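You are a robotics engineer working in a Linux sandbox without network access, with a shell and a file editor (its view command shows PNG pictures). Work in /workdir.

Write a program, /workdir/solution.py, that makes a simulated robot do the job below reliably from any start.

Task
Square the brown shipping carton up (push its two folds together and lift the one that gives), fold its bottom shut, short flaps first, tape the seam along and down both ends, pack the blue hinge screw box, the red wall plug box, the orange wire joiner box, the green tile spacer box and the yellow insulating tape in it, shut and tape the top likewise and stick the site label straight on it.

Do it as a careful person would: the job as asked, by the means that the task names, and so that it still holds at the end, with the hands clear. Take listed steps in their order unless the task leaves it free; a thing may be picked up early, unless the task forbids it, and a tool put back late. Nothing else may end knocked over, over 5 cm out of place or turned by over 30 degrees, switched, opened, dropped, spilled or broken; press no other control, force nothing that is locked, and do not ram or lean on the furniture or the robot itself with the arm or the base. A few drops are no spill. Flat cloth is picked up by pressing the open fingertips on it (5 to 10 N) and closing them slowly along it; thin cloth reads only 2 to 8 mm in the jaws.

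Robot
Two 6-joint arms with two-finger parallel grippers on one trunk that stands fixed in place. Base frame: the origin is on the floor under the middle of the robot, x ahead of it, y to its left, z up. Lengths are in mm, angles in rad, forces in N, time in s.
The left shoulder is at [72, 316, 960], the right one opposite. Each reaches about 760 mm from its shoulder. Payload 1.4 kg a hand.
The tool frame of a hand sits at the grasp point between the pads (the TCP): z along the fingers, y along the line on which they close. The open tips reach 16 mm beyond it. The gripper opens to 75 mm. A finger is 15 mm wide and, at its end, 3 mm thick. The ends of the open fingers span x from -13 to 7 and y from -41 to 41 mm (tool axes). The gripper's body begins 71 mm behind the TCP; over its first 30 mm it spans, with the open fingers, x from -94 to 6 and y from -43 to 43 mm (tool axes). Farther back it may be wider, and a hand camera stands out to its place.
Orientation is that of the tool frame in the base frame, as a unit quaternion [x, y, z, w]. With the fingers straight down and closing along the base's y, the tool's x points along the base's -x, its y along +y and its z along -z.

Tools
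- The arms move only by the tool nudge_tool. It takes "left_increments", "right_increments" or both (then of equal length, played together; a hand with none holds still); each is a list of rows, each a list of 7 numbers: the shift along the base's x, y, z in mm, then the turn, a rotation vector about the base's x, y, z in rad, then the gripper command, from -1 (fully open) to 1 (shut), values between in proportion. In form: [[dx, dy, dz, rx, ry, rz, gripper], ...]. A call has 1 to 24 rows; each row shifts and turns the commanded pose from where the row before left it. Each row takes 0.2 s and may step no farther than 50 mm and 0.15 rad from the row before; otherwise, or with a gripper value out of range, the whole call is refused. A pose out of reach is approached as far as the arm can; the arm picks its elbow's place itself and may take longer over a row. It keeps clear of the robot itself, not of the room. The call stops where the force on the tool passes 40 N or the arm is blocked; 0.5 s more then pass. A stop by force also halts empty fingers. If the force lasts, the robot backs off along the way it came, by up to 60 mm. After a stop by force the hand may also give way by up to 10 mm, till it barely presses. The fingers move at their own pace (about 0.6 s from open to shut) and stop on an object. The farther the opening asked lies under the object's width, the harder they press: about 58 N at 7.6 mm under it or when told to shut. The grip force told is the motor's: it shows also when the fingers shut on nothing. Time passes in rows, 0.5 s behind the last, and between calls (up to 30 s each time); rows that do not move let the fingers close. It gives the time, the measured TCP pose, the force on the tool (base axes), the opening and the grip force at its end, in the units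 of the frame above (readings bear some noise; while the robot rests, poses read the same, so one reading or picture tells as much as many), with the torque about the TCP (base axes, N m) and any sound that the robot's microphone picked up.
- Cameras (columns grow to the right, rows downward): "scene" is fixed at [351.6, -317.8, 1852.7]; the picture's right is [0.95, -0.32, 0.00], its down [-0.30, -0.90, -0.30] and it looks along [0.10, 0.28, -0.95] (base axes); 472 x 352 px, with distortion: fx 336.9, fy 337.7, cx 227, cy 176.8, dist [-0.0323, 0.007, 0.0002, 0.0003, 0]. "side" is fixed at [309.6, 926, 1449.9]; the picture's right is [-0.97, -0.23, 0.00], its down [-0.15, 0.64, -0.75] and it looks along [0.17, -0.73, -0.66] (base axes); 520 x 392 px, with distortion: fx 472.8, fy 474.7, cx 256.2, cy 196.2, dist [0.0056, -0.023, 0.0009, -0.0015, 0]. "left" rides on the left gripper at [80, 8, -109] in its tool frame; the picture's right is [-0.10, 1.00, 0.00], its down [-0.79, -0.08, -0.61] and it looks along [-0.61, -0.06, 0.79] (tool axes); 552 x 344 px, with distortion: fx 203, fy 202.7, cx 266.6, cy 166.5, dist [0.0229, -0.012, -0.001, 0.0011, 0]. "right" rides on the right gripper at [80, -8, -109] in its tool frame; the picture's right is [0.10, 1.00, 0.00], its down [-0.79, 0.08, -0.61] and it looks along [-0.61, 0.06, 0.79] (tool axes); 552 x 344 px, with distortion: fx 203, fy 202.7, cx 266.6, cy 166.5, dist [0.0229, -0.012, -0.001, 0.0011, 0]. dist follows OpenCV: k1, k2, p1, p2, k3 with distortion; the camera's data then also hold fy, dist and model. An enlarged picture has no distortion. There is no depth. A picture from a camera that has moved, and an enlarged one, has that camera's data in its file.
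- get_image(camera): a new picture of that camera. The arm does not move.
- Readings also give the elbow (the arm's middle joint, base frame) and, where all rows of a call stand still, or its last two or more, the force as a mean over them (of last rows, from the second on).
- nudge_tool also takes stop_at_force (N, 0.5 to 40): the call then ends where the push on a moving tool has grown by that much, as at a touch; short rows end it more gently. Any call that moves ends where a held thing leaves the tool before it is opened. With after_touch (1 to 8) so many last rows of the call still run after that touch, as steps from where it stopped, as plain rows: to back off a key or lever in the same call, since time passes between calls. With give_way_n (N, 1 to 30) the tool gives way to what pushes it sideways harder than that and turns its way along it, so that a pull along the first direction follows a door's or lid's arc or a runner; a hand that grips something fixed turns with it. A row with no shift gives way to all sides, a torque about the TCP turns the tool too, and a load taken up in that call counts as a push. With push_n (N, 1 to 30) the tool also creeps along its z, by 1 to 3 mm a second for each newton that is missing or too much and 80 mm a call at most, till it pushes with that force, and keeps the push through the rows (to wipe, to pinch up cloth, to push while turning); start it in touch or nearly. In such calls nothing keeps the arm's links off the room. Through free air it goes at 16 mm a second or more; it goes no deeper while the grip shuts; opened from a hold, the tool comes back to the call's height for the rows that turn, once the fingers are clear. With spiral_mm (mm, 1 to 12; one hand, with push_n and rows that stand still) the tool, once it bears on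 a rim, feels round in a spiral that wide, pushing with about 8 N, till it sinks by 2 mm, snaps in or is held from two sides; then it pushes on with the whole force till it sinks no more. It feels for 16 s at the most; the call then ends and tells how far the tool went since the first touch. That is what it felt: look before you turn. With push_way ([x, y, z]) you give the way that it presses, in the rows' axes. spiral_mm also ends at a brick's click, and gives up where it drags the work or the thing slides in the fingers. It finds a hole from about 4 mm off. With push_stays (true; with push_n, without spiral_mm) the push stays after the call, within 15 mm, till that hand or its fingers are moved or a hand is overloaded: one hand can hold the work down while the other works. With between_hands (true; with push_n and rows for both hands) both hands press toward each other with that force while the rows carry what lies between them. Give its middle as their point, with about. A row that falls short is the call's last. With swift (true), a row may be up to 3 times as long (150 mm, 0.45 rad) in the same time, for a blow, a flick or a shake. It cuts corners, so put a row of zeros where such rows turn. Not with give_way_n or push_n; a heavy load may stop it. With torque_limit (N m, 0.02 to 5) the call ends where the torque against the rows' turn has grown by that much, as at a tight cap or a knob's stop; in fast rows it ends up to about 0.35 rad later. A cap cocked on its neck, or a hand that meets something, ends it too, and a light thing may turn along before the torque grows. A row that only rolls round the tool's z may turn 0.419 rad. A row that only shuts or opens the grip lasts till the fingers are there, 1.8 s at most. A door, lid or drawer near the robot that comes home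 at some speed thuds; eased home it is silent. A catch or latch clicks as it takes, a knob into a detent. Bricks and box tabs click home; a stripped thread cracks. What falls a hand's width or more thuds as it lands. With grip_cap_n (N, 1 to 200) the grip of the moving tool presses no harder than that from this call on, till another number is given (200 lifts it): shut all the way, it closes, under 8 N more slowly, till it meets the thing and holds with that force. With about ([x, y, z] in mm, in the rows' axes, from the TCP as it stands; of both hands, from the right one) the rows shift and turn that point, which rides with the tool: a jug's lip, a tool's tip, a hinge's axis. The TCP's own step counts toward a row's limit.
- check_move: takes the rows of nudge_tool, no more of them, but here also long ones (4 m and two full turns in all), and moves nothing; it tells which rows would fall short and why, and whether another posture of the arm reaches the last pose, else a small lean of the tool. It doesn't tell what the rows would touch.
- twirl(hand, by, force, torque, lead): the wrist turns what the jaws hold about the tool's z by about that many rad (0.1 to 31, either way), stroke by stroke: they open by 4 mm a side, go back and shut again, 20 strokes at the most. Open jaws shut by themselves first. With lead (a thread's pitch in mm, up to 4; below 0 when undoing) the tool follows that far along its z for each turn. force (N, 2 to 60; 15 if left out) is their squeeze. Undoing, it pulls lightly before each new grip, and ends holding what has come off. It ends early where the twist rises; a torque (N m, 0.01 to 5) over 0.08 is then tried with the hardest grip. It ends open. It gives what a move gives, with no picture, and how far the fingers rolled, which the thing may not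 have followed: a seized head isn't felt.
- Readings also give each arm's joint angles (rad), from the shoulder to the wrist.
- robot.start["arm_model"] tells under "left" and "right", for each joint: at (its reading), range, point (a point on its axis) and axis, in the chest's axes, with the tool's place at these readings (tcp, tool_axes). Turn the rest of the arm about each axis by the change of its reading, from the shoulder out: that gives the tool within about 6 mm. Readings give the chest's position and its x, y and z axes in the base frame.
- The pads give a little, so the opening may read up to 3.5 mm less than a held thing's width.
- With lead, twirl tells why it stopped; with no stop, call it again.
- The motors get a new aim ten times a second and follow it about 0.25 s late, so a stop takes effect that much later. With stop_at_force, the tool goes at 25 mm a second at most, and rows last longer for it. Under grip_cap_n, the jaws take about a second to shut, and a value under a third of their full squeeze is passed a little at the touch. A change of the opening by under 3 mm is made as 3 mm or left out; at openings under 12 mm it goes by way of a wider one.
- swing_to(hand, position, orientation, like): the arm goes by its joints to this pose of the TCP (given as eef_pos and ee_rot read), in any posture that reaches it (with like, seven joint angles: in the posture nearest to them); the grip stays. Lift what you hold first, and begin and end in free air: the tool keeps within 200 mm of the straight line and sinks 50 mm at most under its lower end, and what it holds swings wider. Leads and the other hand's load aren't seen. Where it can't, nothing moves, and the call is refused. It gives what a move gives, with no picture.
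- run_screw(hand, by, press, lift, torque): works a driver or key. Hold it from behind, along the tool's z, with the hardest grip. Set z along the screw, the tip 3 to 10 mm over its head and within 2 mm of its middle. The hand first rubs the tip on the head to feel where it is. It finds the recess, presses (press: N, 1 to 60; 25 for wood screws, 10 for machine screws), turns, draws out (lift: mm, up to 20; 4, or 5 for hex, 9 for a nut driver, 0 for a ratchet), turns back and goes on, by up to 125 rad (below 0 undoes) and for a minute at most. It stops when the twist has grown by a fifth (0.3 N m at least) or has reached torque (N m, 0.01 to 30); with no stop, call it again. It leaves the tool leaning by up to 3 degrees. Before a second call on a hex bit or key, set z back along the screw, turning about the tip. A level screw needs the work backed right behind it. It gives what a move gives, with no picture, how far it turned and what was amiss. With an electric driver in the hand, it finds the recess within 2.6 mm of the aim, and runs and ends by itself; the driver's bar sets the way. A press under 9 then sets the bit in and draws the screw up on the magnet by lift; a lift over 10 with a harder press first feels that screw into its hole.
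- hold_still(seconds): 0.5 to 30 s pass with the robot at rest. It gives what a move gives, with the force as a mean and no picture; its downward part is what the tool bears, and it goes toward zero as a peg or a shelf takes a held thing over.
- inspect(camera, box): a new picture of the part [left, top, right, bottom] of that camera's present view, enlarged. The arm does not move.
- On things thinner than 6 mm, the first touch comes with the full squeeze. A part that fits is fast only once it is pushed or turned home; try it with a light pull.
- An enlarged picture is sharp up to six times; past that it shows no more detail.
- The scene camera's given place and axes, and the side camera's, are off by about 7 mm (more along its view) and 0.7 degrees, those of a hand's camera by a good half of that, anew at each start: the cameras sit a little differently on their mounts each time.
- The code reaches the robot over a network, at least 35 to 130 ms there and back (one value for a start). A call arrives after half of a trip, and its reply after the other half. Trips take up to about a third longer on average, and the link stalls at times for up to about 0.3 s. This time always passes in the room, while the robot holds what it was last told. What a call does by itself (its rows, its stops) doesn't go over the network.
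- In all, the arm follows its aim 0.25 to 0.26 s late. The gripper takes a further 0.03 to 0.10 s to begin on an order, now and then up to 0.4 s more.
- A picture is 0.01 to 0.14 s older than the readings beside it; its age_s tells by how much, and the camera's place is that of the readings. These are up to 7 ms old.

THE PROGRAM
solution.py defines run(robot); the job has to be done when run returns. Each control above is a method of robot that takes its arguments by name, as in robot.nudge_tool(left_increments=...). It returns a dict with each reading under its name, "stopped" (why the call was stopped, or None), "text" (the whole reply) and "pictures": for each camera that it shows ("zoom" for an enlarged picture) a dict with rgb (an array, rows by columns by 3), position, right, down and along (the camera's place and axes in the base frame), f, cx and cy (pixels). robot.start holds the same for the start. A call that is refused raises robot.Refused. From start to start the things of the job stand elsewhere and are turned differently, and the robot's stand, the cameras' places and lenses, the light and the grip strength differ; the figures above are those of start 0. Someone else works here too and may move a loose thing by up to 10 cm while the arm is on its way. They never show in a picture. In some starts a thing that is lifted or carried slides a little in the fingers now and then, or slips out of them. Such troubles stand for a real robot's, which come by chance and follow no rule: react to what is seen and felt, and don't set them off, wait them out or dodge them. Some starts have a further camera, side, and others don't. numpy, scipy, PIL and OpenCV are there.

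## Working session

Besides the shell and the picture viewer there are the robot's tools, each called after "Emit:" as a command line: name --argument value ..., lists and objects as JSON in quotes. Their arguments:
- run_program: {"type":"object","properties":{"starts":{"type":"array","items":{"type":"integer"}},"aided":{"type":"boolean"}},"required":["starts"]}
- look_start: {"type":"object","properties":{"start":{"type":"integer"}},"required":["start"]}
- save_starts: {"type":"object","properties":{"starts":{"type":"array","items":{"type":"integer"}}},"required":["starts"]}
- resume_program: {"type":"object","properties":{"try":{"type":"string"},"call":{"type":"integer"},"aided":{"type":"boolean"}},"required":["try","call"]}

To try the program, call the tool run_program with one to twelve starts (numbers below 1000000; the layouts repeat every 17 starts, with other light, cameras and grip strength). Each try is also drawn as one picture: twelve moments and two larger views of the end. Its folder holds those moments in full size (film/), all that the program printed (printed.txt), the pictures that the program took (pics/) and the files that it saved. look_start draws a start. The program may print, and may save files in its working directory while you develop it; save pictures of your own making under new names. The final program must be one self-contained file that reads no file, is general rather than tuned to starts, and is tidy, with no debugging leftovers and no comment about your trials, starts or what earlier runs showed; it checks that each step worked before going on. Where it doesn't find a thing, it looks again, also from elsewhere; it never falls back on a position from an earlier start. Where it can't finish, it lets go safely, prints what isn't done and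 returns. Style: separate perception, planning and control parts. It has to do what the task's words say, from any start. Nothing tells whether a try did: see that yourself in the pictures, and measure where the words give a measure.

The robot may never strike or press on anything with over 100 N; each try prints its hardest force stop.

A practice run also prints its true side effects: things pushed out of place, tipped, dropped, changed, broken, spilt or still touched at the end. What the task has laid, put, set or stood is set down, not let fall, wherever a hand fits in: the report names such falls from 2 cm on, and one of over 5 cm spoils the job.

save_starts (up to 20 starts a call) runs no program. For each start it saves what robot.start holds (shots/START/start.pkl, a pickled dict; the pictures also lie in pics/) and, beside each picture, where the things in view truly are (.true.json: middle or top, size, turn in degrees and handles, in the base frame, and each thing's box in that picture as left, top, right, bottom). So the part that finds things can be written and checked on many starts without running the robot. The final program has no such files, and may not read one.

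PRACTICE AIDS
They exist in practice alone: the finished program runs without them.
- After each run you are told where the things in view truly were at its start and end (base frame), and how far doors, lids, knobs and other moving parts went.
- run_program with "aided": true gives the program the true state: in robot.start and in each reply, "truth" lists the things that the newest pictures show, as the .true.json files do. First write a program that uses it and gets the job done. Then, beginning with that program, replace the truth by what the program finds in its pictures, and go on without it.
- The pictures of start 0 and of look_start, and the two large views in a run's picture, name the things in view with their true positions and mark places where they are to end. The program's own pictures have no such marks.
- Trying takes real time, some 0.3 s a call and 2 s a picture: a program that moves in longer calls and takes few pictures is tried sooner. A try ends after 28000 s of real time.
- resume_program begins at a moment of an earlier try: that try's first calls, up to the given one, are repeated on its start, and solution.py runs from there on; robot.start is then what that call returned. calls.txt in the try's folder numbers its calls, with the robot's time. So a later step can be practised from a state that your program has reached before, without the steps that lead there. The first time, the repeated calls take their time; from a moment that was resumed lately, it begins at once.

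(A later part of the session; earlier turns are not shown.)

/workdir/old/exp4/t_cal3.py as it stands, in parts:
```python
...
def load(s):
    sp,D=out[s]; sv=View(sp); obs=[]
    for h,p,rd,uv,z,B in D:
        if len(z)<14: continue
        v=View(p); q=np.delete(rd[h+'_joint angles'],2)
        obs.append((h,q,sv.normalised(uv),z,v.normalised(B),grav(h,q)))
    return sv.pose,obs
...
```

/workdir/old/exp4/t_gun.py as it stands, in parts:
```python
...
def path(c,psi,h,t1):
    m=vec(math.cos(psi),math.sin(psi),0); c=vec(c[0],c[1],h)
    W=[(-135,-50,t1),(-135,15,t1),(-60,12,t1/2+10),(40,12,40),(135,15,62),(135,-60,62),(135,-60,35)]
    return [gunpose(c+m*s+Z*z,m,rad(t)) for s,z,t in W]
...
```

```bash
cd /workdir && head -5 runs/106_start128/calls.txt; awk '{print}' runs/106_start128/calls.txt | awk 'NR>1' | sed -n 640,900p | awk '{printf "%s ", $0; if (NR%6==0) print ""}' | cut -c1-260 | head -60; ls runs/106_start128/pics | sed -n 380,470p | tr '\n' ' '
```

```text
1 0.1 s check_move
2 0.8 s nudge_tool
3 0.9 s check_move
4 3.8 s nudge_tool
5 3.9 s check_move
641 803.8 s check_move 642 804.6 s nudge_tool 643 804.6 s get_image 644 804.6 s inspect 645 804.7 s inspect 646 804.7 s inspect 
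647 804.8 s inspect 648 804.8 s inspect 649 804.9 s inspect 650 805.8 s check_move 651 809.6 s nudge_tool 652 809.6 s get_image 
653 810.3 s check_move 654 813.1 s nudge_tool 655 813.1 s get_image 656 813.7 s check_move 657 816.8 s nudge_tool 658 816.8 s get_image 
659 818.6 s check_move 660 821.6 s nudge_tool 661 821.6 s get_image 662 823.9 s hold_still 663 823.9 s check_move 664 824.7 s nudge_tool 
665 824.7 s check_move 666 825.5 s nudge_tool 667 825.5 s check_move 668 827.5 s nudge_tool 669 827.6 s check_move 670 829.9 s nudge_tool 
671 830.0 s inspect 672 830.3 s inspect 673 830.4 s check_move 674 832.3 s nudge_tool 675 832.4 s check_move 676 834.4 s nudge_tool 
677 834.4 s get_image 678 834.5 s inspect 679 834.5 s inspect 680 834.5 s inspect 681 834.6 s inspect 682 834.6 s inspect 
683 834.7 s inspect 684 835.5 s check_move 685 838.1 s nudge_tool 686 838.1 s get_image 687 838.8 s check_move 688 840.8 s nudge_tool 
689 840.9 s get_image 690 841.5 s check_move 691 846.8 s nudge_tool 692 846.9 s get_image 693 847.5 s check_move 694 852.0 s nudge_tool 
695 852.1 s get_image 696 853.6 s check_move 697 855.7 s nudge_tool 698 855.8 s get_image 699 857.2 s check_move 700 857.9 s nudge_tool 
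701 858.0 s get_image 702 858.2 s check_move 703 859.3 s nudge_tool 704 859.4 s check_move 705 860.5 s nudge_tool 706 860.6 s check_move 
707 865.3 s nudge_tool 708 865.4 s check_move 709 866.9 s nudge_tool 710 867.5 s check_move 711 870.0 s nudge_tool 712 870.0 s check_move 
713 871.4 s nudge_tool 714 871.5 s check_move 715 874.0 s nudge_tool 716 874.0 s check_move 717 875.2 s nudge_tool 718 875.2 s check_move 
719 877.4 s nudge_tool 720 877.5 s check_move 721 879.4 s nudge_tool 722 879.5 s check_move 723 881.6 s nudge_tool 724 881.7 s inspect 
725 882.0 s check_move 726 883.0 s nudge_tool 727 883.3 s check_move 728 886.0 s nudge_tool 729 886.1 s get_image 730 886.3 s check_move 
731 888.3 s nudge_tool 732 888.4 s check_move 733 891.5 s nudge_tool 734 891.6 s get_image 735 891.6 s inspect 736 891.7 s inspect 
737 891.7 s inspect 738 891.7 s inspect 739 891.8 s inspect 740 891.8 s inspect 741 892.7 s check_move 742 895.6 s nudge_tool 
743 895.7 s get_image 744 896.2 s check_move 745 898.6 s nudge_tool 746 898.6 s get_image 747 898.9 s check_move 748 902.1 s nudge_tool 
749 902.1 s get_image 750 902.2 s inspect 751 902.2 s inspect 752 902.3 s inspect 753 902.3 s inspect 754 902.4 s inspect 
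755 902.4 s inspect 756 903.4 s check_move 757 906.1 s nudge_tool 758 906.2 s get_image 759 907.0 s check_move 760 908.5 s nudge_tool 
761 908.5 s get_image 762 909.2 s check_move 763 911.3 s nudge_tool 764 911.4 s get_image 765 911.6 s check_move 766 914.8 s nudge_tool 
767 914.8 s get_image 768 914.9 s inspect 769 914.9 s inspect 770 914.9 s inspect 771 915.0 s inspect 772 915.1 s inspect 
773 915.1 s inspect 774 916.0 s check_move 775 919.5 s nudge_tool 776 919.6 s get_image 777 920.4 s check_move 778 922.3 s nudge_tool 
779 922.4 s get_image 780 923.2 s check_move 781 927.0 s nudge_tool 782 927.0 s get_image 783 929.2 s hold_still 784 929.3 s check_move 
785 930.0 s nudge_tool 786 930.1 s check_move 787 930.8 s nudge_tool 788 930.9 s check_move 789 932.9 s nudge_tool 790 932.9 s check_move 
791 937.3 s nudge_tool 792 937.3 s inspect 793 938.0 s check_move 794 943.0 s nudge_tool 795 943.0 s get_image 796 943.3 s check_move 
797 945.2 s nudge_tool 798 945.3 s check_move 799 950.7 s nudge_tool 800 950.7 s get_image 801 950.8 s inspect 802 950.8 s inspect 
803 950.9 s inspect 804 950.9 s inspect 805 951.0 s inspect 806 951.0 s inspect 807 951.9 s check_move 808 957.2 s nudge_tool 
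809 957.2 s check_move 810 958.0 s nudge_tool 811 958.0 s get_image 812 958.6 s check_move 813 962.9 s nudge_tool 814 962.9 s get_image 
815 963.4 s check_move 816 966.0 s nudge_tool 817 966.0 s get_image 818 966.3 s check_move 819 969.6 s nudge_tool 820 969.7 s get_image 
821 969.7 s inspect 822 969.8 s inspect 823 969.8 s inspect 824 969.9 s inspect 825 969.9 s inspect 826 970.0 s inspect 
827 970.8 s check_move 828 973.6 s nudge_tool 829 973.6 s get_image 830 974.1 s check_move 831 976.3 s nudge_tool 832 976.3 s get_image 
833 976.5 s check_move 834 977.6 s nudge_tool 835 977.7 s check_move 836 979.0 s nudge_tool 837 979.1 s check_move 838 985.2 s nudge_tool 
839 987.3 s hold_still 840 987.3 s check_move 841 988.1 s nudge_tool 842 988.1 s check_move 843 988.9 s nudge_tool 844 989.1 s check_move 
845 990.5 s nudge_tool 846 990.5 s check_move 847 992.5 s nudge_tool 848 992.6 s check_move 849 995.3 s nudge_tool 850 995.4 s inspect 
851 995.7 s check_move 852 996.9 s nudge_tool 853 997.4 s check_move 854 999.8 s nudge_tool 855 999.8 s get_image 856 1000.3 s check_move 
857 1002.6 s nudge_tool 858 1002.7 s get_image 859 1002.8 s check_move 860 1005.0 s nudge_tool 861 1005.1 s check_move 862 1008.3 s nudge_tool 
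863 1008.4 s get_image 864 1008.4 s inspect 865 1008.5 s inspect 866 1008.5 s inspect 867 1008.6 s inspect 868 1008.6 s inspect 
869 1008.7 s inspect 870 1009.5 s check_move 871 1014.3 s nudge_tool 872 1014.3 s get_image 873 1014.8 s check_move 874 1016.9 s nudge_tool 
875 1017.0 s get_image 876 1017.2 s check_move 877 1020.6 s nudge_tool 878 1020.6 s get_image 879 1020.6 s inspect 880 1020.7 s inspect 
881 1020.7 s inspect 882 1020.8 s inspect 883 1020.8 s inspect 884 1020.9 s inspect 885 1021.8 s check_move 886 1025.3 s nudge_tool 
887 1025.3 s get_image 888 1025.8 s check_move 889 1028.2 s nudge_tool 890 1028.2 s get_image 891 1028.4 s check_move 892 1029.5 s nudge_tool 
893 1029.7 s check_move 894 1031.0 s nudge_tool 895 1031.1 s check_move 896 1037.2 s nudge_tool 897 1039.3 s hold_still 898 1039.3 s check_move 
899 1040.1 s nudge_tool 900 1040.1 s check_move 901 1040.9 s nudge_tool 
724_zoom.png 725_zoom.json 725_zoom.png 726_zoom.json 726_zoom.png 727_zoom.json 727_zoom.png 728_zoom.json 728_zoom.png 731_left.json 731_left.png 734_left.json 734_left.png 737_left.json 737_left.png 740_left.json 740_left.png 743_left.json 743_left.png 746_left.json 746_left.png 770_zoom.json 770_zoom.png 775_left.json 775_left.png 780_scene.json 780_scene.png 781_zoom.json 781_zoom.png 782_zoom.json 782_zoom.png 783_zoom.json 783_zoom.png 784_zoom.json 784_zoom.png 785_zoom.json 785_zoom.png 786_zoom.json 786_zoom.png 789_left.json 789_left.png 792_left.json 792_left.png 795_scene.json 795_scene.png 796_zoom.json 796_zoom.png 797_zoom.json 797_zoom.png 798_zoom.json 798_zoom.png 799_zoom.json 799_zoom.png 800_zoom.json 800_zoom.png 801_zoom.json 801_zoom.png 804_left.json 804_left.png 807_left.json 807_left.png 810_left.json 810_left.png 813_scene.json 813_scene.png 814_zoom.json 814_zoom.png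 815_zoom.json 815_zoom.png 816_zoom.json 816_zoom.png 817_zoom.json 817_zoom.png 818_zoom.json 818_zoom.png 819_zoom.json 819_zoom.png 822_left.json 822_left.png 825_left.json 825_left.png 828_left.json 828_left.png 838_zoom.json 838_zoom.png 841_left.json 841_left.png 846_scene.json 846_scene.png 847_zoom.json 847_zoom.png 
```

```bash
cd /workdir && cat src/n_work.py src/q_run.py src/m_arms.py
```

```text
# ======================================================================================
# CONTROL: what all steps share
# ======================================================================================
Step = collections.namedtuple('Step', 'name act done tries', defaults=[4])
# Each hand's side of the table, and the places on it that the hand looks at when it seeks a thing.
AREA = {'left': ((150, -120), (850, 680)), 'right': ((150, -750), (850, -150))}
GUN_AREA = ((150, -750), (850, 400))  # a gun that slips from the fingers may fall on either side of the carton
LOOKOUTS = {'left': ((330, 300), (420, 420), (440, 200), (600, 420), (600, 220)), 'right': ((350, -470), (500, -470), (450, -280), (630, -400))}


class Work:
    """The robot at its table: its arms, its eyes, and what it knows of the things."""

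    def __init__(self, robot):
        self.arms, self.room = Arms(robot), Room()
        self.eyes = Eyes(robot, self.arms)
        self.guesses, self.carton_seen_at = [], None
        self.gun_home, self.untaped, self.passes = None, (), collections.Counter()
        self.failed_picks, self.failed_holds, self.attempt = [], [], 0
        self.label_hold = None  # the azimuth and the pitch of the hand, while it has the label
        self.label_half_on = False

    def space(self, hand, boxes=None):
        boxes = self.room.boxes() if boxes is None else boxes
        return Space(self.arms.model[hand], self.arms.outline(hand), boxes, self.arms.balls(OTHER[hand]))

    def travel(self, hand, goal, boxes=None):
        """Takes a hand to a pose, or its arm to joint angles, round all that is in the way."""
        start, end = self.arms.joints(hand), self.arms.model[hand].joints(goal) if isinstance(goal, Pose) else goal
        require(joint_margin(end) > -0.05, 'the %s hand does not reach there' % hand)
        if np.abs(end - start).max() > 0.03 or isinstance(goal, Pose):
            self.arms.go(hand, self.space(hand, boxes).poses(start, end), step=48, turn=8.4)

    def face(self, hand, points, normal=Z):
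        """Takes a hand to where its camera sees points on a surface well."""
        self.travel(hand, self.space(hand).viewpoint(self.eyes.lenses[hand], points + 3 * normal, normal, self.arms.moves))

    def look(self, hand, points, normal=Z, enlarged=True):
        self.face(hand, points, normal)
        return self.eyes.picture(hand, np.vstack([points + 15, points - 15]) if enlarged else None)

    def see(self, hand, points, normal=Z):
        """An enlarged picture of points on a face: by the scene camera if it has them in plain sight, else by the hand."""
        eye = self.eyes.scene.p
        if unit(eye - points[0]) @ normal > 0.6 and in_sight(eye, points + 3 * normal, self.room.boxes(), self.eyes.hidden()).all():
            return self.eyes.picture('scene', np.vstack([points + 15, points - 15]))
        return self.look(hand, points, normal)

    def sweep(self, hand, *known):
        """Pictures of a hand's side of the table: those known or the scene camera's, then the hand's from one place after another."""
        if not known:
            self.stand_back(PARKED)
        yield from known or [self.eyes.survey()]
        for x, y in LOOKOUTS[hand]:
            yield [self.look(hand, lattice(160, 160) + (x, y, LABEL_Z), enlarged=False)]

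    def search(self, hand, finder, z, *known, area=None):
        """Where a thing is on that hand's side of the table, or None."""
        found = NOT_SEEN
        for views in self.sweep(hand, *known):
            found = best_of([found, finder(Chart(views, *(area or AREA[hand]), z))])
            if found.misfit < WELL_SEEN:
                break
        return found.pose if found.misfit < 2 * WELL_SEEN else None

    def stand_back(self, posture=READY):
        """Takes the hands out of the work, the higher one first; the hand with the tape gun has its own place."""
        for hand in sorted(HANDS, key=lambda hand: -self.arms.read(hand).p[2]):
            self.travel(hand, self.arms.model[hand].joints(GUN_SHOWN) if hand == 'right' and self.arms.load[hand] else posture)

    def expect(self, *cartons):
        """Notes the states that the carton may be in next; the first is the one aimed at."""
        self.guesses = list(dict.fromkeys((*cartons, self.room.carton)))

    def suppose(self, carton):
        """Plans from now on round the carton in that state."""
        self.room.carton = carton

    def carton(self, stand_back=True):
        """The carton as it is now; looked at anew if the arms have moved since."""
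        if self.carton_seen_at != self.arms.moves:
            if stand_back:
                self.stand_back()
            self.room.carton = self.eyes.carton(self.guesses or [self.room.carton])
            self.guesses, self.carton_seen_at = [], self.arms.moves
        return self.room.carton

    def recover(self):
        """Forgets what has slipped from the fingers, lets go of what is not carried, and stands back."""
        arms = self.arms
        arms.wait(1.5)
        arms.load = {hand: load if arms.width(hand) > 10 else None for hand, load in arms.load.items()}
        for hand in HANDS:
            with contextlib.suppress(Trouble):
                if joint_margin(arms.joints(hand)) < 0:
                    arms.unlock(hand)
                else:
                    arms.go(hand, arms.read(hand), loose=True)
        arms.grip({hand: min(75, arms.width(hand) + 15) for hand in HANDS if not arms.load[hand] and arms.width(hand) > 1})
        for hand in sorted(HANDS, key=lambda hand: -arms.read(hand).p[2]):
            with contextlib.suppress(Trouble):
                if self.space(hand).clearance(arms.joints(hand)) < 12:
                    arms.go(hand, self.space(hand).way_out(arms.read(hand)), step=15, loose=True)
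        self.stand_back()

    def carry_out(self, step):
        """Does a step unless it is done, checks it, and tries again where it did not work."""
        complaint = None
        for attempt in range(step.tries + 1):
            try:
                if complaint:
                    self.recover()
                if step.done(self):
                    return
                if attempt < step.tries:
                    complaint, self.attempt = None, attempt
                    step.act(self)
            except GivenUp:
                raise
            except Trouble as trouble:
                complaint = str(trouble)
        raise GivenUp(complaint or '%s did not work' % step.name)

    def try_out(self, step):
        """For a step that the job can go on without for now."""
        try:
            self.carry_out(step)
        except Trouble:
            self.recover()


# ======================================================================================
# CONTROL: the job
# ======================================================================================
def for_one(name, act, done, which, tries=4):
    return Step(name, lambda w: act(w, which), lambda w: done(w, which), tries)


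def closing(end):
    """The steps that fold and tape one end of the carton."""
    return [PLACING, for_one("folding the %s's left flap" % end, fold_short_flap, short_flap_folded, 'left'),
            PLACING, for_one("folding the %s's right flap" % end, fold_short_flap, short_flap_folded, 'right'),
            PLACING, Step("folding the %s's long flaps" % end, fold_long_flaps, long_flaps_folded),
            Step('taping the %s' % end, tape_shut, taped, tries=7)]


STEPS = [Step('finding the things', look_round, things_found),
         SLIDING,
         Step('squaring the carton up', square_up, squared, tries=8),
         Step('standing it bottom up', stand_up, standing),
         *closing('bottom'),
         Step('laying it down', swing_over, swung_over),
         Step('standing it upright', stand_up, standing),
         PLACING,
         *(for_one('packing the ' + goods.name, pack, packed, goods, tries=9) for goods in GOODS),
         *closing('top'),
         Step('sticking the label on', stick_label, labelled),
         TIDYING_GUN]


def let_go(w):
    """Sets down what the hands still hold and takes them out of the work."""
    def set_goods_down():
        if w.arms.load['left']:
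            set_down(w, w.arms.load['left'].goods, clearing(w.room, w.arms.load['left'].goods))

    def set_gun_down():
        if w.arms.load['right']:
            put_gun_back(w)

    for act in (w.recover, set_goods_down, set_gun_down, w.stand_back):
        try:
            act()
        except Exception as trouble:
            print('While letting go: %s.' % trouble)


def run(robot):
    w = Work(robot)
    for index, step in enumerate(STEPS):
        try:
            w.carry_out(step)
        except Exception as trouble:
            print('Gave up at %s: %s.' % (step.name, trouble))
            print('Not done: %s.' % '; '.join(dict.fromkeys(step.name for step in STEPS[index:])))
            break
    let_go(w)


# ======================================================================================
# CONTROL: moving the arms
# ======================================================================================
# What a hand carries: the thing's pose, balls round it and its centre of mass, all in the tool frame, and its weight.
Load = collections.namedtuple('Load', 'pose balls centre weight goods', defaults=[None])
ROWS_PER_CALL = 24


class Arms:
    """Turns paths of true tool poses into calls of nudge_tool, and the robot's readings into true poses."""

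    def __init__(self, robot):
        self.robot, self.reply, self.moves = robot, robot.start, 0
        self.model = {hand: Arm(hand) for hand in HANDS}
        self.load = dict.fromkeys(HANDS)
        self.sent = {hand: self.reported(hand) for hand in HANDS}  # the aim that the robot has
        self.goal = {hand: self.read(hand) for hand in HANDS}      # the true pose that this aim is meant to give
        self.opening = {hand: self.width(hand) for hand in HANDS}

    def call(self, control, **arguments):
        try:
            self.reply = getattr(self.robot, control)(**arguments)
        except self.robot.Refused as refusal:
            raise Trouble('the robot refused a move: %s' % refusal) from refusal

    def reported(self, hand):
        return Pose(self.reply[hand + '_eef_pos'], Rotation.from_quat(self.reply[hand + '_ee_rot']).as_matrix())

    def joints(self, hand):
        return np.delete(np.array(self.reply[hand + '_joint angles'], float), 2)

    def read(self, hand):
        return self.model[hand].tool(self.joints(hand))

    def tip(self, hand):
        return self.read(hand) * TIP

    def width(self, hand):
        return self.reply[hand + '_grip_width']

    def outline(self, hand):
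        fingers = hand_balls(round(self.width(hand)))
        return np.vstack([fingers, self.load[hand].balls]) if self.load[hand] else fingers

    def balls(self, hand):
        return self.model[hand].balls(self.joints(hand), self.outline(hand))

    def aim_for(self, hand, pose):
        load = self.load[hand]
        return self.model[hand].command(pose.pushing(load.weight * Z, pose * load.centre) if load else pose)

    def increments(self, aims):
        """The arguments of nudge_tool that lead through one aim per row."""
        def row(hand, a, b):
            grip = max(-1, 1 - 2 * self.opening[hand] / 75)
            return [round(float(v), 5) for v in (*(b.p - a.p), *log_rot(b.R @ a.R.T), grip)]

        return {hand + '_increments': [row(hand, a, b) for a, b in zip([self.sent[hand]] + path, path)] for hand, path in aims.items()}

    def within_reach(self, aims):
        """The rows up to the first that the robot would not let an arm reach."""
        short = re.findall(r'fall short: row (\d+)', self.robot.check_move(**self.increments(aims))['text'])
        count = min(map(int, short), default=ROWS_PER_CALL + 1) - 1
        return {hand: path[:count] or [self.sent[hand]] for hand, path in aims.items()}, bool(short)

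    def play(self, aims, loose=False, **options):
        """Sends one aim per row for each hand. With `loose`, the fingers may lose touch with what is between them."""
        part, cut_short = self.within_reach({hand: path[:ROWS_PER_CALL] for hand, path in aims.items()})
        if cut_short and max(norm(part[hand][-1].p - aims[hand][-1].p) for hand in aims) > 25:
            self.goal.update({hand: self.read(hand) for hand in aims})
            raise Trouble('a move is out of reach')
        self.call('nudge_tool', **self.increments(part), **options)
        self.moves += 1
        stopped, row = self.reply['stopped'], re.search(r'in row (\d+)', self.reply['text'])
        self.sent.update({hand: self.reported(hand) for hand in HANDS} if stopped else {hand: part[hand][-1] for hand in aims})
        if stopped and loose and row and 'left the tool' in stopped:
            self.play(self.in_rows({hand: path[int(row.group(1)):] or path[-1:] for hand, path in aims.items()}, 30, 7), loose, **options)
        elif stopped:
            self.goal.update({hand: self.read(hand) for hand in aims})
            raise Trouble('the move was stopped: ' + stopped)
        elif not cut_short and max(map(len, aims.values())) > ROWS_PER_CALL:
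            self.play({hand: path[ROWS_PER_CALL:] for hand, path in aims.items()}, loose, **options)

    def in_rows(self, aims, step, turn):
        """Straight lines through the aims, cut into rows; the hands reach their aims together."""
        rows, at = {hand: [] for hand in aims}, {hand: self.sent[hand] for hand in aims}
        for leg in range(max(len(path) for path in aims.values())):
            to = {hand: path[min(leg, len(path) - 1)] for hand, path in aims.items()}
            n = max(1, math.ceil(max(max(norm(to[h].p - at[h].p) / step, at[h].angle_to(to[h]) / turn) for h in aims)))
            for hand in aims:
                rows[hand] += [at[hand].blend(to[hand], (i + 1) / n) for i in range(n)]
            at = to
        return rows

    def move(self, goals, step=30.0, turn=7.0, **options):
        """Takes each hand in `goals` to its pose, or through its list of poses, by `step` mm and `turn` degrees a row."""
        goals = {hand: path if isinstance(path, list) else [path] for hand, path in goals.items()}
        self.goal.update({hand: path[-1] for hand, path in goals.items()})
        aims = {hand: [self.aim_for(hand, pose) for pose in path] for hand, path in goals.items()}
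        self.play(self.in_rows(aims, step, turn), **options)

    def go(self, hand, goal, **options):
        self.move({hand: goal}, **options)

    def shift(self, hand, by, **options):
        self.go(hand, self.goal[hand].moved(by), **options)

    def settle(self, hand, pose, within=1.0):
        """Takes up what the joints' friction leaves between the hand and a pose in free air that it has been sent to."""
        for _ in range(3):
            miss = pose.p - self.read(hand).p
            if norm(miss) > within:
                require(norm(self.goal[hand].p + miss - pose.p) < 20, 'something is in the way of the %s hand' % hand)
                self.shift(hand, miss)

    def go_on(self, hand, path, **options):
        """Goes on through the poses, aiming off by as much as the hand has trailed its goal so far."""
        miss = self.goal[hand].p - self.read(hand).p
        self.go(hand, [pose.moved(np.clip(miss, -7, 7)) for pose in path], **options)

    def unlock(self, hand):
        """Takes a joint off its end, or an elbow out of its stretch, from where the robot might bend it the wrong way."""
        q = within_range(self.joints(hand), 0.15)
        pose = ideal_arm(hand, q)[2]
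        self.call('swing_to', hand=hand, position=pose.p.tolist(), orientation=Rotation.from_matrix(pose.R).as_quat().tolist(),
                  like=np.insert(q, 2, 0).tolist())
        self.moves += 1
        self.sent[hand], self.goal[hand] = pose, self.model[hand].tool(q)

    def wait(self, seconds):
        self.call('hold_still', seconds=seconds)

    def grip(self, openings, cap=None, rows=1):
        """Opens or shuts the fingers to these openings in mm; `cap` limits their squeeze from now on."""
        if cap or any(self.opening[hand] != opening for hand, opening in openings.items()):
            self.opening.update(openings)
            self.play({hand: [self.sent[hand]] * rows for hand in openings}, loose=True, **({'grip_cap_n': cap} if cap else {}))
```

```bash
cd /workdir && cat cs.py; python3 - <<'E'
import re,glob,os
for s in (128,131):
    calls={}
    for l in open(f'runs/106_start{s}/calls.txt'):
        p=l.split(); calls[int(p[0])]=(float(p[1]),p[3])
    pics=sorted((int(os.path.basename(f).split('_')[0]),os.path.basename(f)[:-4]) for f in glob.glob(f'runs/106_start{s}/pics/*.png'))
    print(s,' '.join(f'{n}@{calls.get(k,(0,))[0]:.0f}' for k,n in pics if 600<calls.get(k,(0,))[0]<800 and not (n.endswith('zoom') and calls[k-1][1] in('inspect','get_image'))))
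E
```

```text
import sys,cv2,numpy as np
d=sys.argv[1]; fs=sys.argv[3:]; cols=int(sys.argv[2]); W=480;H=360
ims=[]
for f in fs:
    im=cv2.imread(d+'/'+f+'.png'); k=min(W/im.shape[1],H/im.shape[0]); im=cv2.resize(im,None,fx=k,fy=k,interpolation=cv2.INTER_AREA)
    g=min(2.0,230/np.percentile(im,99.5)); im=(255*np.clip(im*g/255,0,1)**0.8).astype(np.uint8)
    o=np.zeros((H,W,3),np.uint8); o[:im.shape[0],:im.shape[1]]=im[:H,:W]; cv2.putText(o,f,(4,14),0,0.5,(0,255,255),1); ims.append(o)
while len(ims)%cols: ims.append(ims[0]*0)
cv2.imwrite('/workdir/v/a.png',np.vstack([np.hstack(ims[i:i+cols]) for i in range(0,len(ims),cols)]))
128 457_zoom@613 462_left@618 484_zoom@644 485_zoom@644 490_left@653 517_zoom@680 523_left@681 548_scene@706 549_zoom@711 550_zoom@711 557_left@712 560_left@717 565_scene@725 567_zoom@727 568_zoom@728 569_zoom@728 570_zoom@729 571_zoom@729 574_left@734 577_left@735 580_scene@739 581_zoom@739 589_left@744 592_left@748 595_scene@753 596_zoom@754 604_left@758 607_left@762 610_left@767 626_scene@780 628_zoom@784 629_zoom@784 631_zoom@788 632_zoom@788 635_left@792 638_left@798
131 463_right@623 468_zoom@632 469_zoom@632 472_zoom@634 474_zoom@636 477_zoom@644 482_zoom@647 506_zoom@680 530_zoom@716 535_left@720 557_zoom@752 558_zoom@753 563_left@757 585_zoom@776 586_zoom@776 591_left@782
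```

View /workdir/runs/106_start131/film.png

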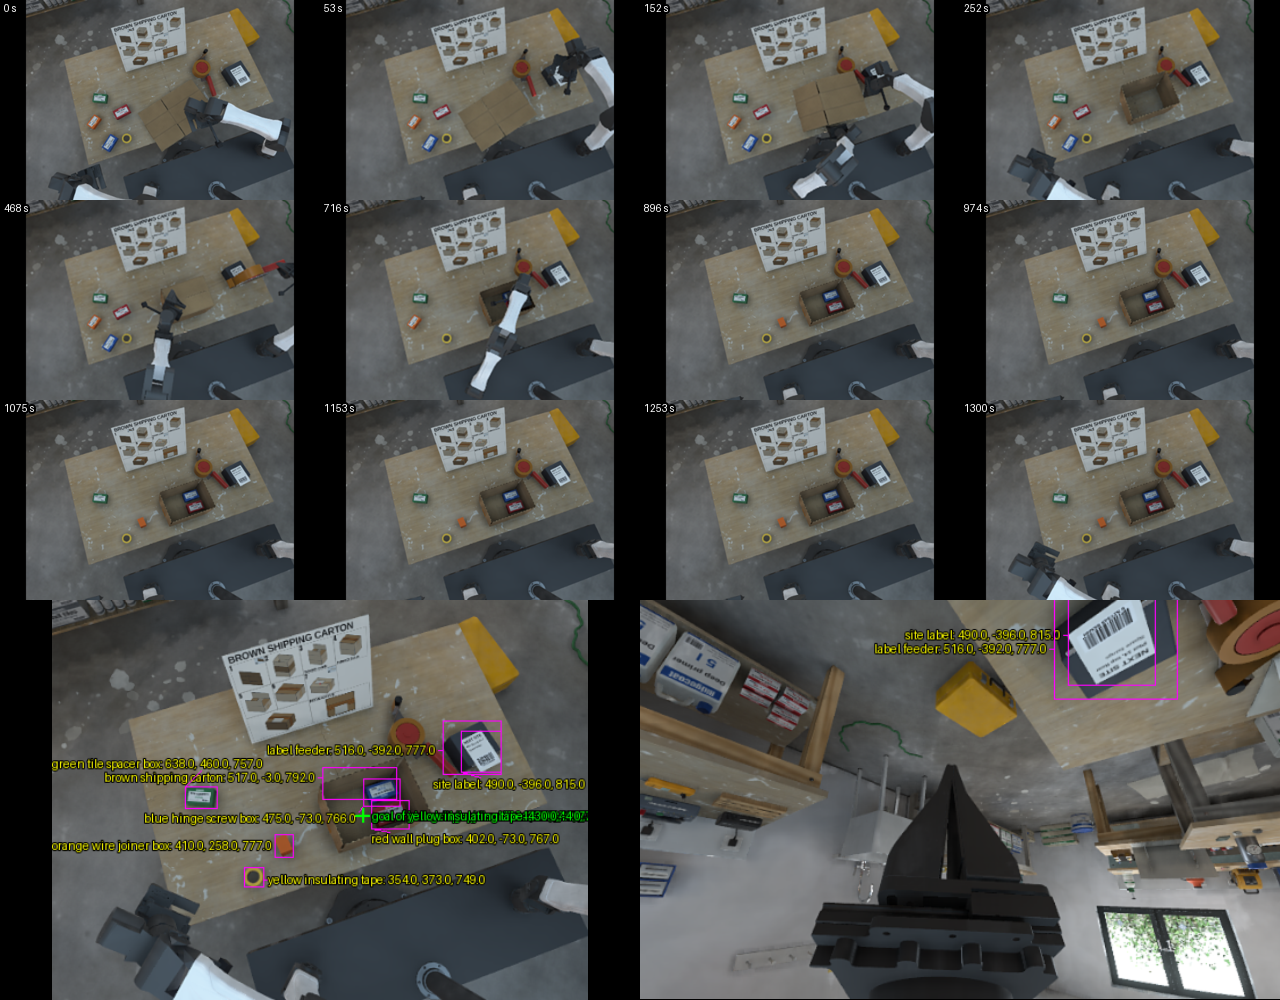

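```bash
cd /workdir && python3 - <<'E'
import re,glob,os,json
for s in (128,131):
    fs=sorted(glob.glob(f'runs/106_start{s}/pics/*.png'),key=lambda f:int(os.path.basename(f).split('_')[0]))
    print(s,len(fs),os.path.basename(fs[-1]))
    print(json.load(open(fs[200][:-4]+'.json')))
E
sed -n 440,640p runs/106_start128/calls.txt | grep -v check_move | awk '{printf "%s:%s:%s ", $1,$2,substr($4,1,3)}'
```

```text
128 295 1099_zoom.png
{'position': [206.4, 322.2, 1867.7], 'right': [-0.7213, -0.6927, 0.0], 'down': [-0.6486, 0.6754, -0.3508], 'along': [0.243, -0.253, -0.9364], 'f': 782.2, 'cx': 153.3, 'cy': 103.1, 'age_s': 0.114}
131 326 1192_zoom.png
{'position': [261.0, 224.8, 1872.8], 'right': [-0.3226, -0.9465, 0.0], 'down': [-0.919, 0.3132, -0.2396], 'along': [0.2268, -0.0773, -0.9709], 'f': 985.5, 'cx': 155.1, 'cy': 292.6, 'age_s': 0.112}
440:593.3:nud 441:593.3:ins 442:593.7:ins 444:594.5:nud 446:597.9:nud 447:597.9:get 449:599.3:nud 451:600.6:nud 453:603.8:nud 455:605.4:nud 457:612.6:nud 459:613.6:nud 461:617.4:nud 463:619.7:nud 465:620.7:nud 467:621.9:nud 469:626.5:nud 471:631.2:nud 472:631.2:ins 473:631.6:ins 475:632.6:nud 477:637.7:nud 478:637.8:get 480:639.1:nud 482:640.5:nud 484:643.7:nud 486:645.6:nud 488:650.3:nud 489:652.4:hol 490:653.2:swi 492:654.0:nud 494:658.7:nud 495:658.7:ins 496:659.1:ins 498:660.3:nud 500:662.3:nud 502:664.3:nud 503:664.4:get 504:664.4:ins 505:664.5:ins 506:664.5:ins 507:664.5:ins 508:664.6:ins 509:664.7:ins 511:669.5:nud 512:669.5:get 514:674.3:nud 515:674.3:get 517:679.9:nud 519:680.7:nud 520:680.7:get 521:680.8:ins 522:680.8:ins 523:680.9:ins 524:680.9:ins 525:680.9:ins 526:681.0:ins 528:685.2:nud 529:685.3:get 531:690.0:nud 532:690.0:get 534:695.6:nud 535:695.6:get 536:695.6:ins 537:695.7:ins 538:695.7:ins 539:695.8:ins 540:695.8:ins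 541:695.9:ins 543:699.4:nud 544:699.5:get 546:705.7:nud 547:705.7:get 549:711.4:nud 550:711.4:get 551:711.5:ins 552:711.5:ins 553:711.5:ins 554:711.6:ins 555:711.6:ins 556:711.7:ins 558:715.5:nud 559:715.5:get 561:719.7:nud 562:719.8:get 564:724.8:nud 565:724.8:get 566:727.1:hol 568:727.9:nud 570:728.7:nud 572:730.7:nud 574:734.2:nud 575:734.2:ins 576:734.6:ins 578:736.6:nud 580:738.8:nud 581:738.9:get 582:738.9:ins 583:739.0:ins 584:739.0:ins 585:739.1:ins 586:739.1:ins 587:739.2:ins 589:743.5:nud 590:743.6:get 592:748.0:nud 593:748.0:get 595:753.4:nud 596:753.5:get 597:753.5:ins 598:753.6:ins 599:753.6:ins 600:753.7:ins 601:753.7:ins 602:753.8:ins 604:758.4:nud 605:758.4:get 607:762.3:nud 608:762.3:get 610:766.6:nud 611:766.6:get 613:770.2:nud 614:770.3:get 616:775.3:nud 617:775.3:get 618:775.4:ins 619:775.4:ins 620:775.5:ins 621:775.5:ins 622:775.5:ins 623:775.6:ins 625:779.8:nud 626:779.8:get 628:783.7:nud 629:783.8:get 631:788.2:nud 632:788.2:get 634:792.3:nud 635:792.4:get 637:798.0:nud 638:798.0:get 640:803.8:nud 
```

```bash
cd /workdir && cat > pt.py <<'E'
"""pt.py RUN t0 t1: the pictures of an unaided try between two times (call number, time, name)."""
import sys,glob,os
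run,t0,t1=sys.argv[1],float(sys.argv[2]),float(sys.argv[3])
calls=[l.split() for l in open(f'runs/{run}/calls.txt')]
shots=[(int(c[0]),float(c[1])) for c in calls if c[3] in('get_image','inspect')]
fs=sorted((os.path.basename(f)[:-4] for f in glob.glob(f'runs/{run}/pics/*.png')),key=lambda f:int(f.split('_')[0]))
fs=[f for f in fs if int(f.split('_')[0])>0]
print(len(shots),len(fs))
last=-9
out=[]
for (c,t),f in zip(shots,fs):
    if t0<=t<=t1 and not(f.endswith('zoom') and t-last<0.15): out.append(f'{f}@{t:.0f}(c{c})')
    last=t
print(' '.join(out))
E
python3 pt.py 106_start128 620 900; python3 pt.py 106_start131 700 900
```

```text
291 291
516_zoom@631(c472) 517_zoom@632(c473) 523_left@638(c478) 540_zoom@659(c495) 541_zoom@659(c496) 548_scene@664(c503) 557_left@670(c512) 560_left@674(c515) 565_scene@681(c520) 574_left@685(c529) 577_left@690(c532) 580_scene@696(c535) 589_left@700(c544) 592_left@706(c547) 595_scene@711(c550) 604_left@716(c559) 607_left@720(c562) 610_left@725(c565) 620_zoom@734(c575) 621_zoom@735(c576) 626_scene@739(c581) 635_left@744(c590) 638_left@748(c593) 641_scene@754(c596) 650_left@758(c605) 653_left@762(c608) 656_left@767(c611) 659_left@770(c614) 662_scene@775(c617) 671_left@780(c626) 674_left@784(c629) 677_left@788(c632) 680_left@792(c635) 683_left@798(c638) 688_scene@805(c643) 697_left@810(c652) 700_left@813(c655) 703_left@817(c658) 706_left@822(c661) 716_zoom@830(c671) 717_zoom@830(c672) 722_scene@834(c677) 731_left@838(c686) 734_left@841(c689) 737_left@847(c692) 740_left@852(c695) 743_left@856(c698) 746_left@858(c701) 770_zoom@882(c724) 775_left@886(c729) 780_scene@892(c734) 789_left@896(c743) 792_left@899(c746)
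322 322
585_zoom@730(c539) 586_zoom@730(c540) 591_left@735(c545) 610_zoom@757(c563) 611_zoom@757(c564) 618_scene@763(c571) 627_left@770(c580) 630_left@774(c583) 633_left@776(c586) 636_left@779(c589) 639_left@782(c592) 663_zoom@807(c615) 668_left@812(c620) 673_scene@819(c625) 679_zoom@819(c631) 682_left@826(c634) 685_left@828(c637) 688_left@832(c640) 691_left@835(c643) 709_zoom@856(c661) 714_left@860(c666) 718_left@863(c669) 734_zoom@881(c685) 739_left@886(c690) 742_left@889(c693) 747_scene@896(c698) 749_zoom@896(c700)
```

```bash
cd /workdir && rm -f v/a.png; python3 cs.py runs/106_start128/pics 3 517_zoom 523_left 540_zoom 557_left 560_left 574_left 610_left 746_left 775_left; cp v/a.png v/b.png; python3 cs.py runs/106_start131/pics 3 586_zoom 591_left 610_zoom 627_left 639_left 663_zoom 668_left 714_left 718_left
```

```text
(no output)
```

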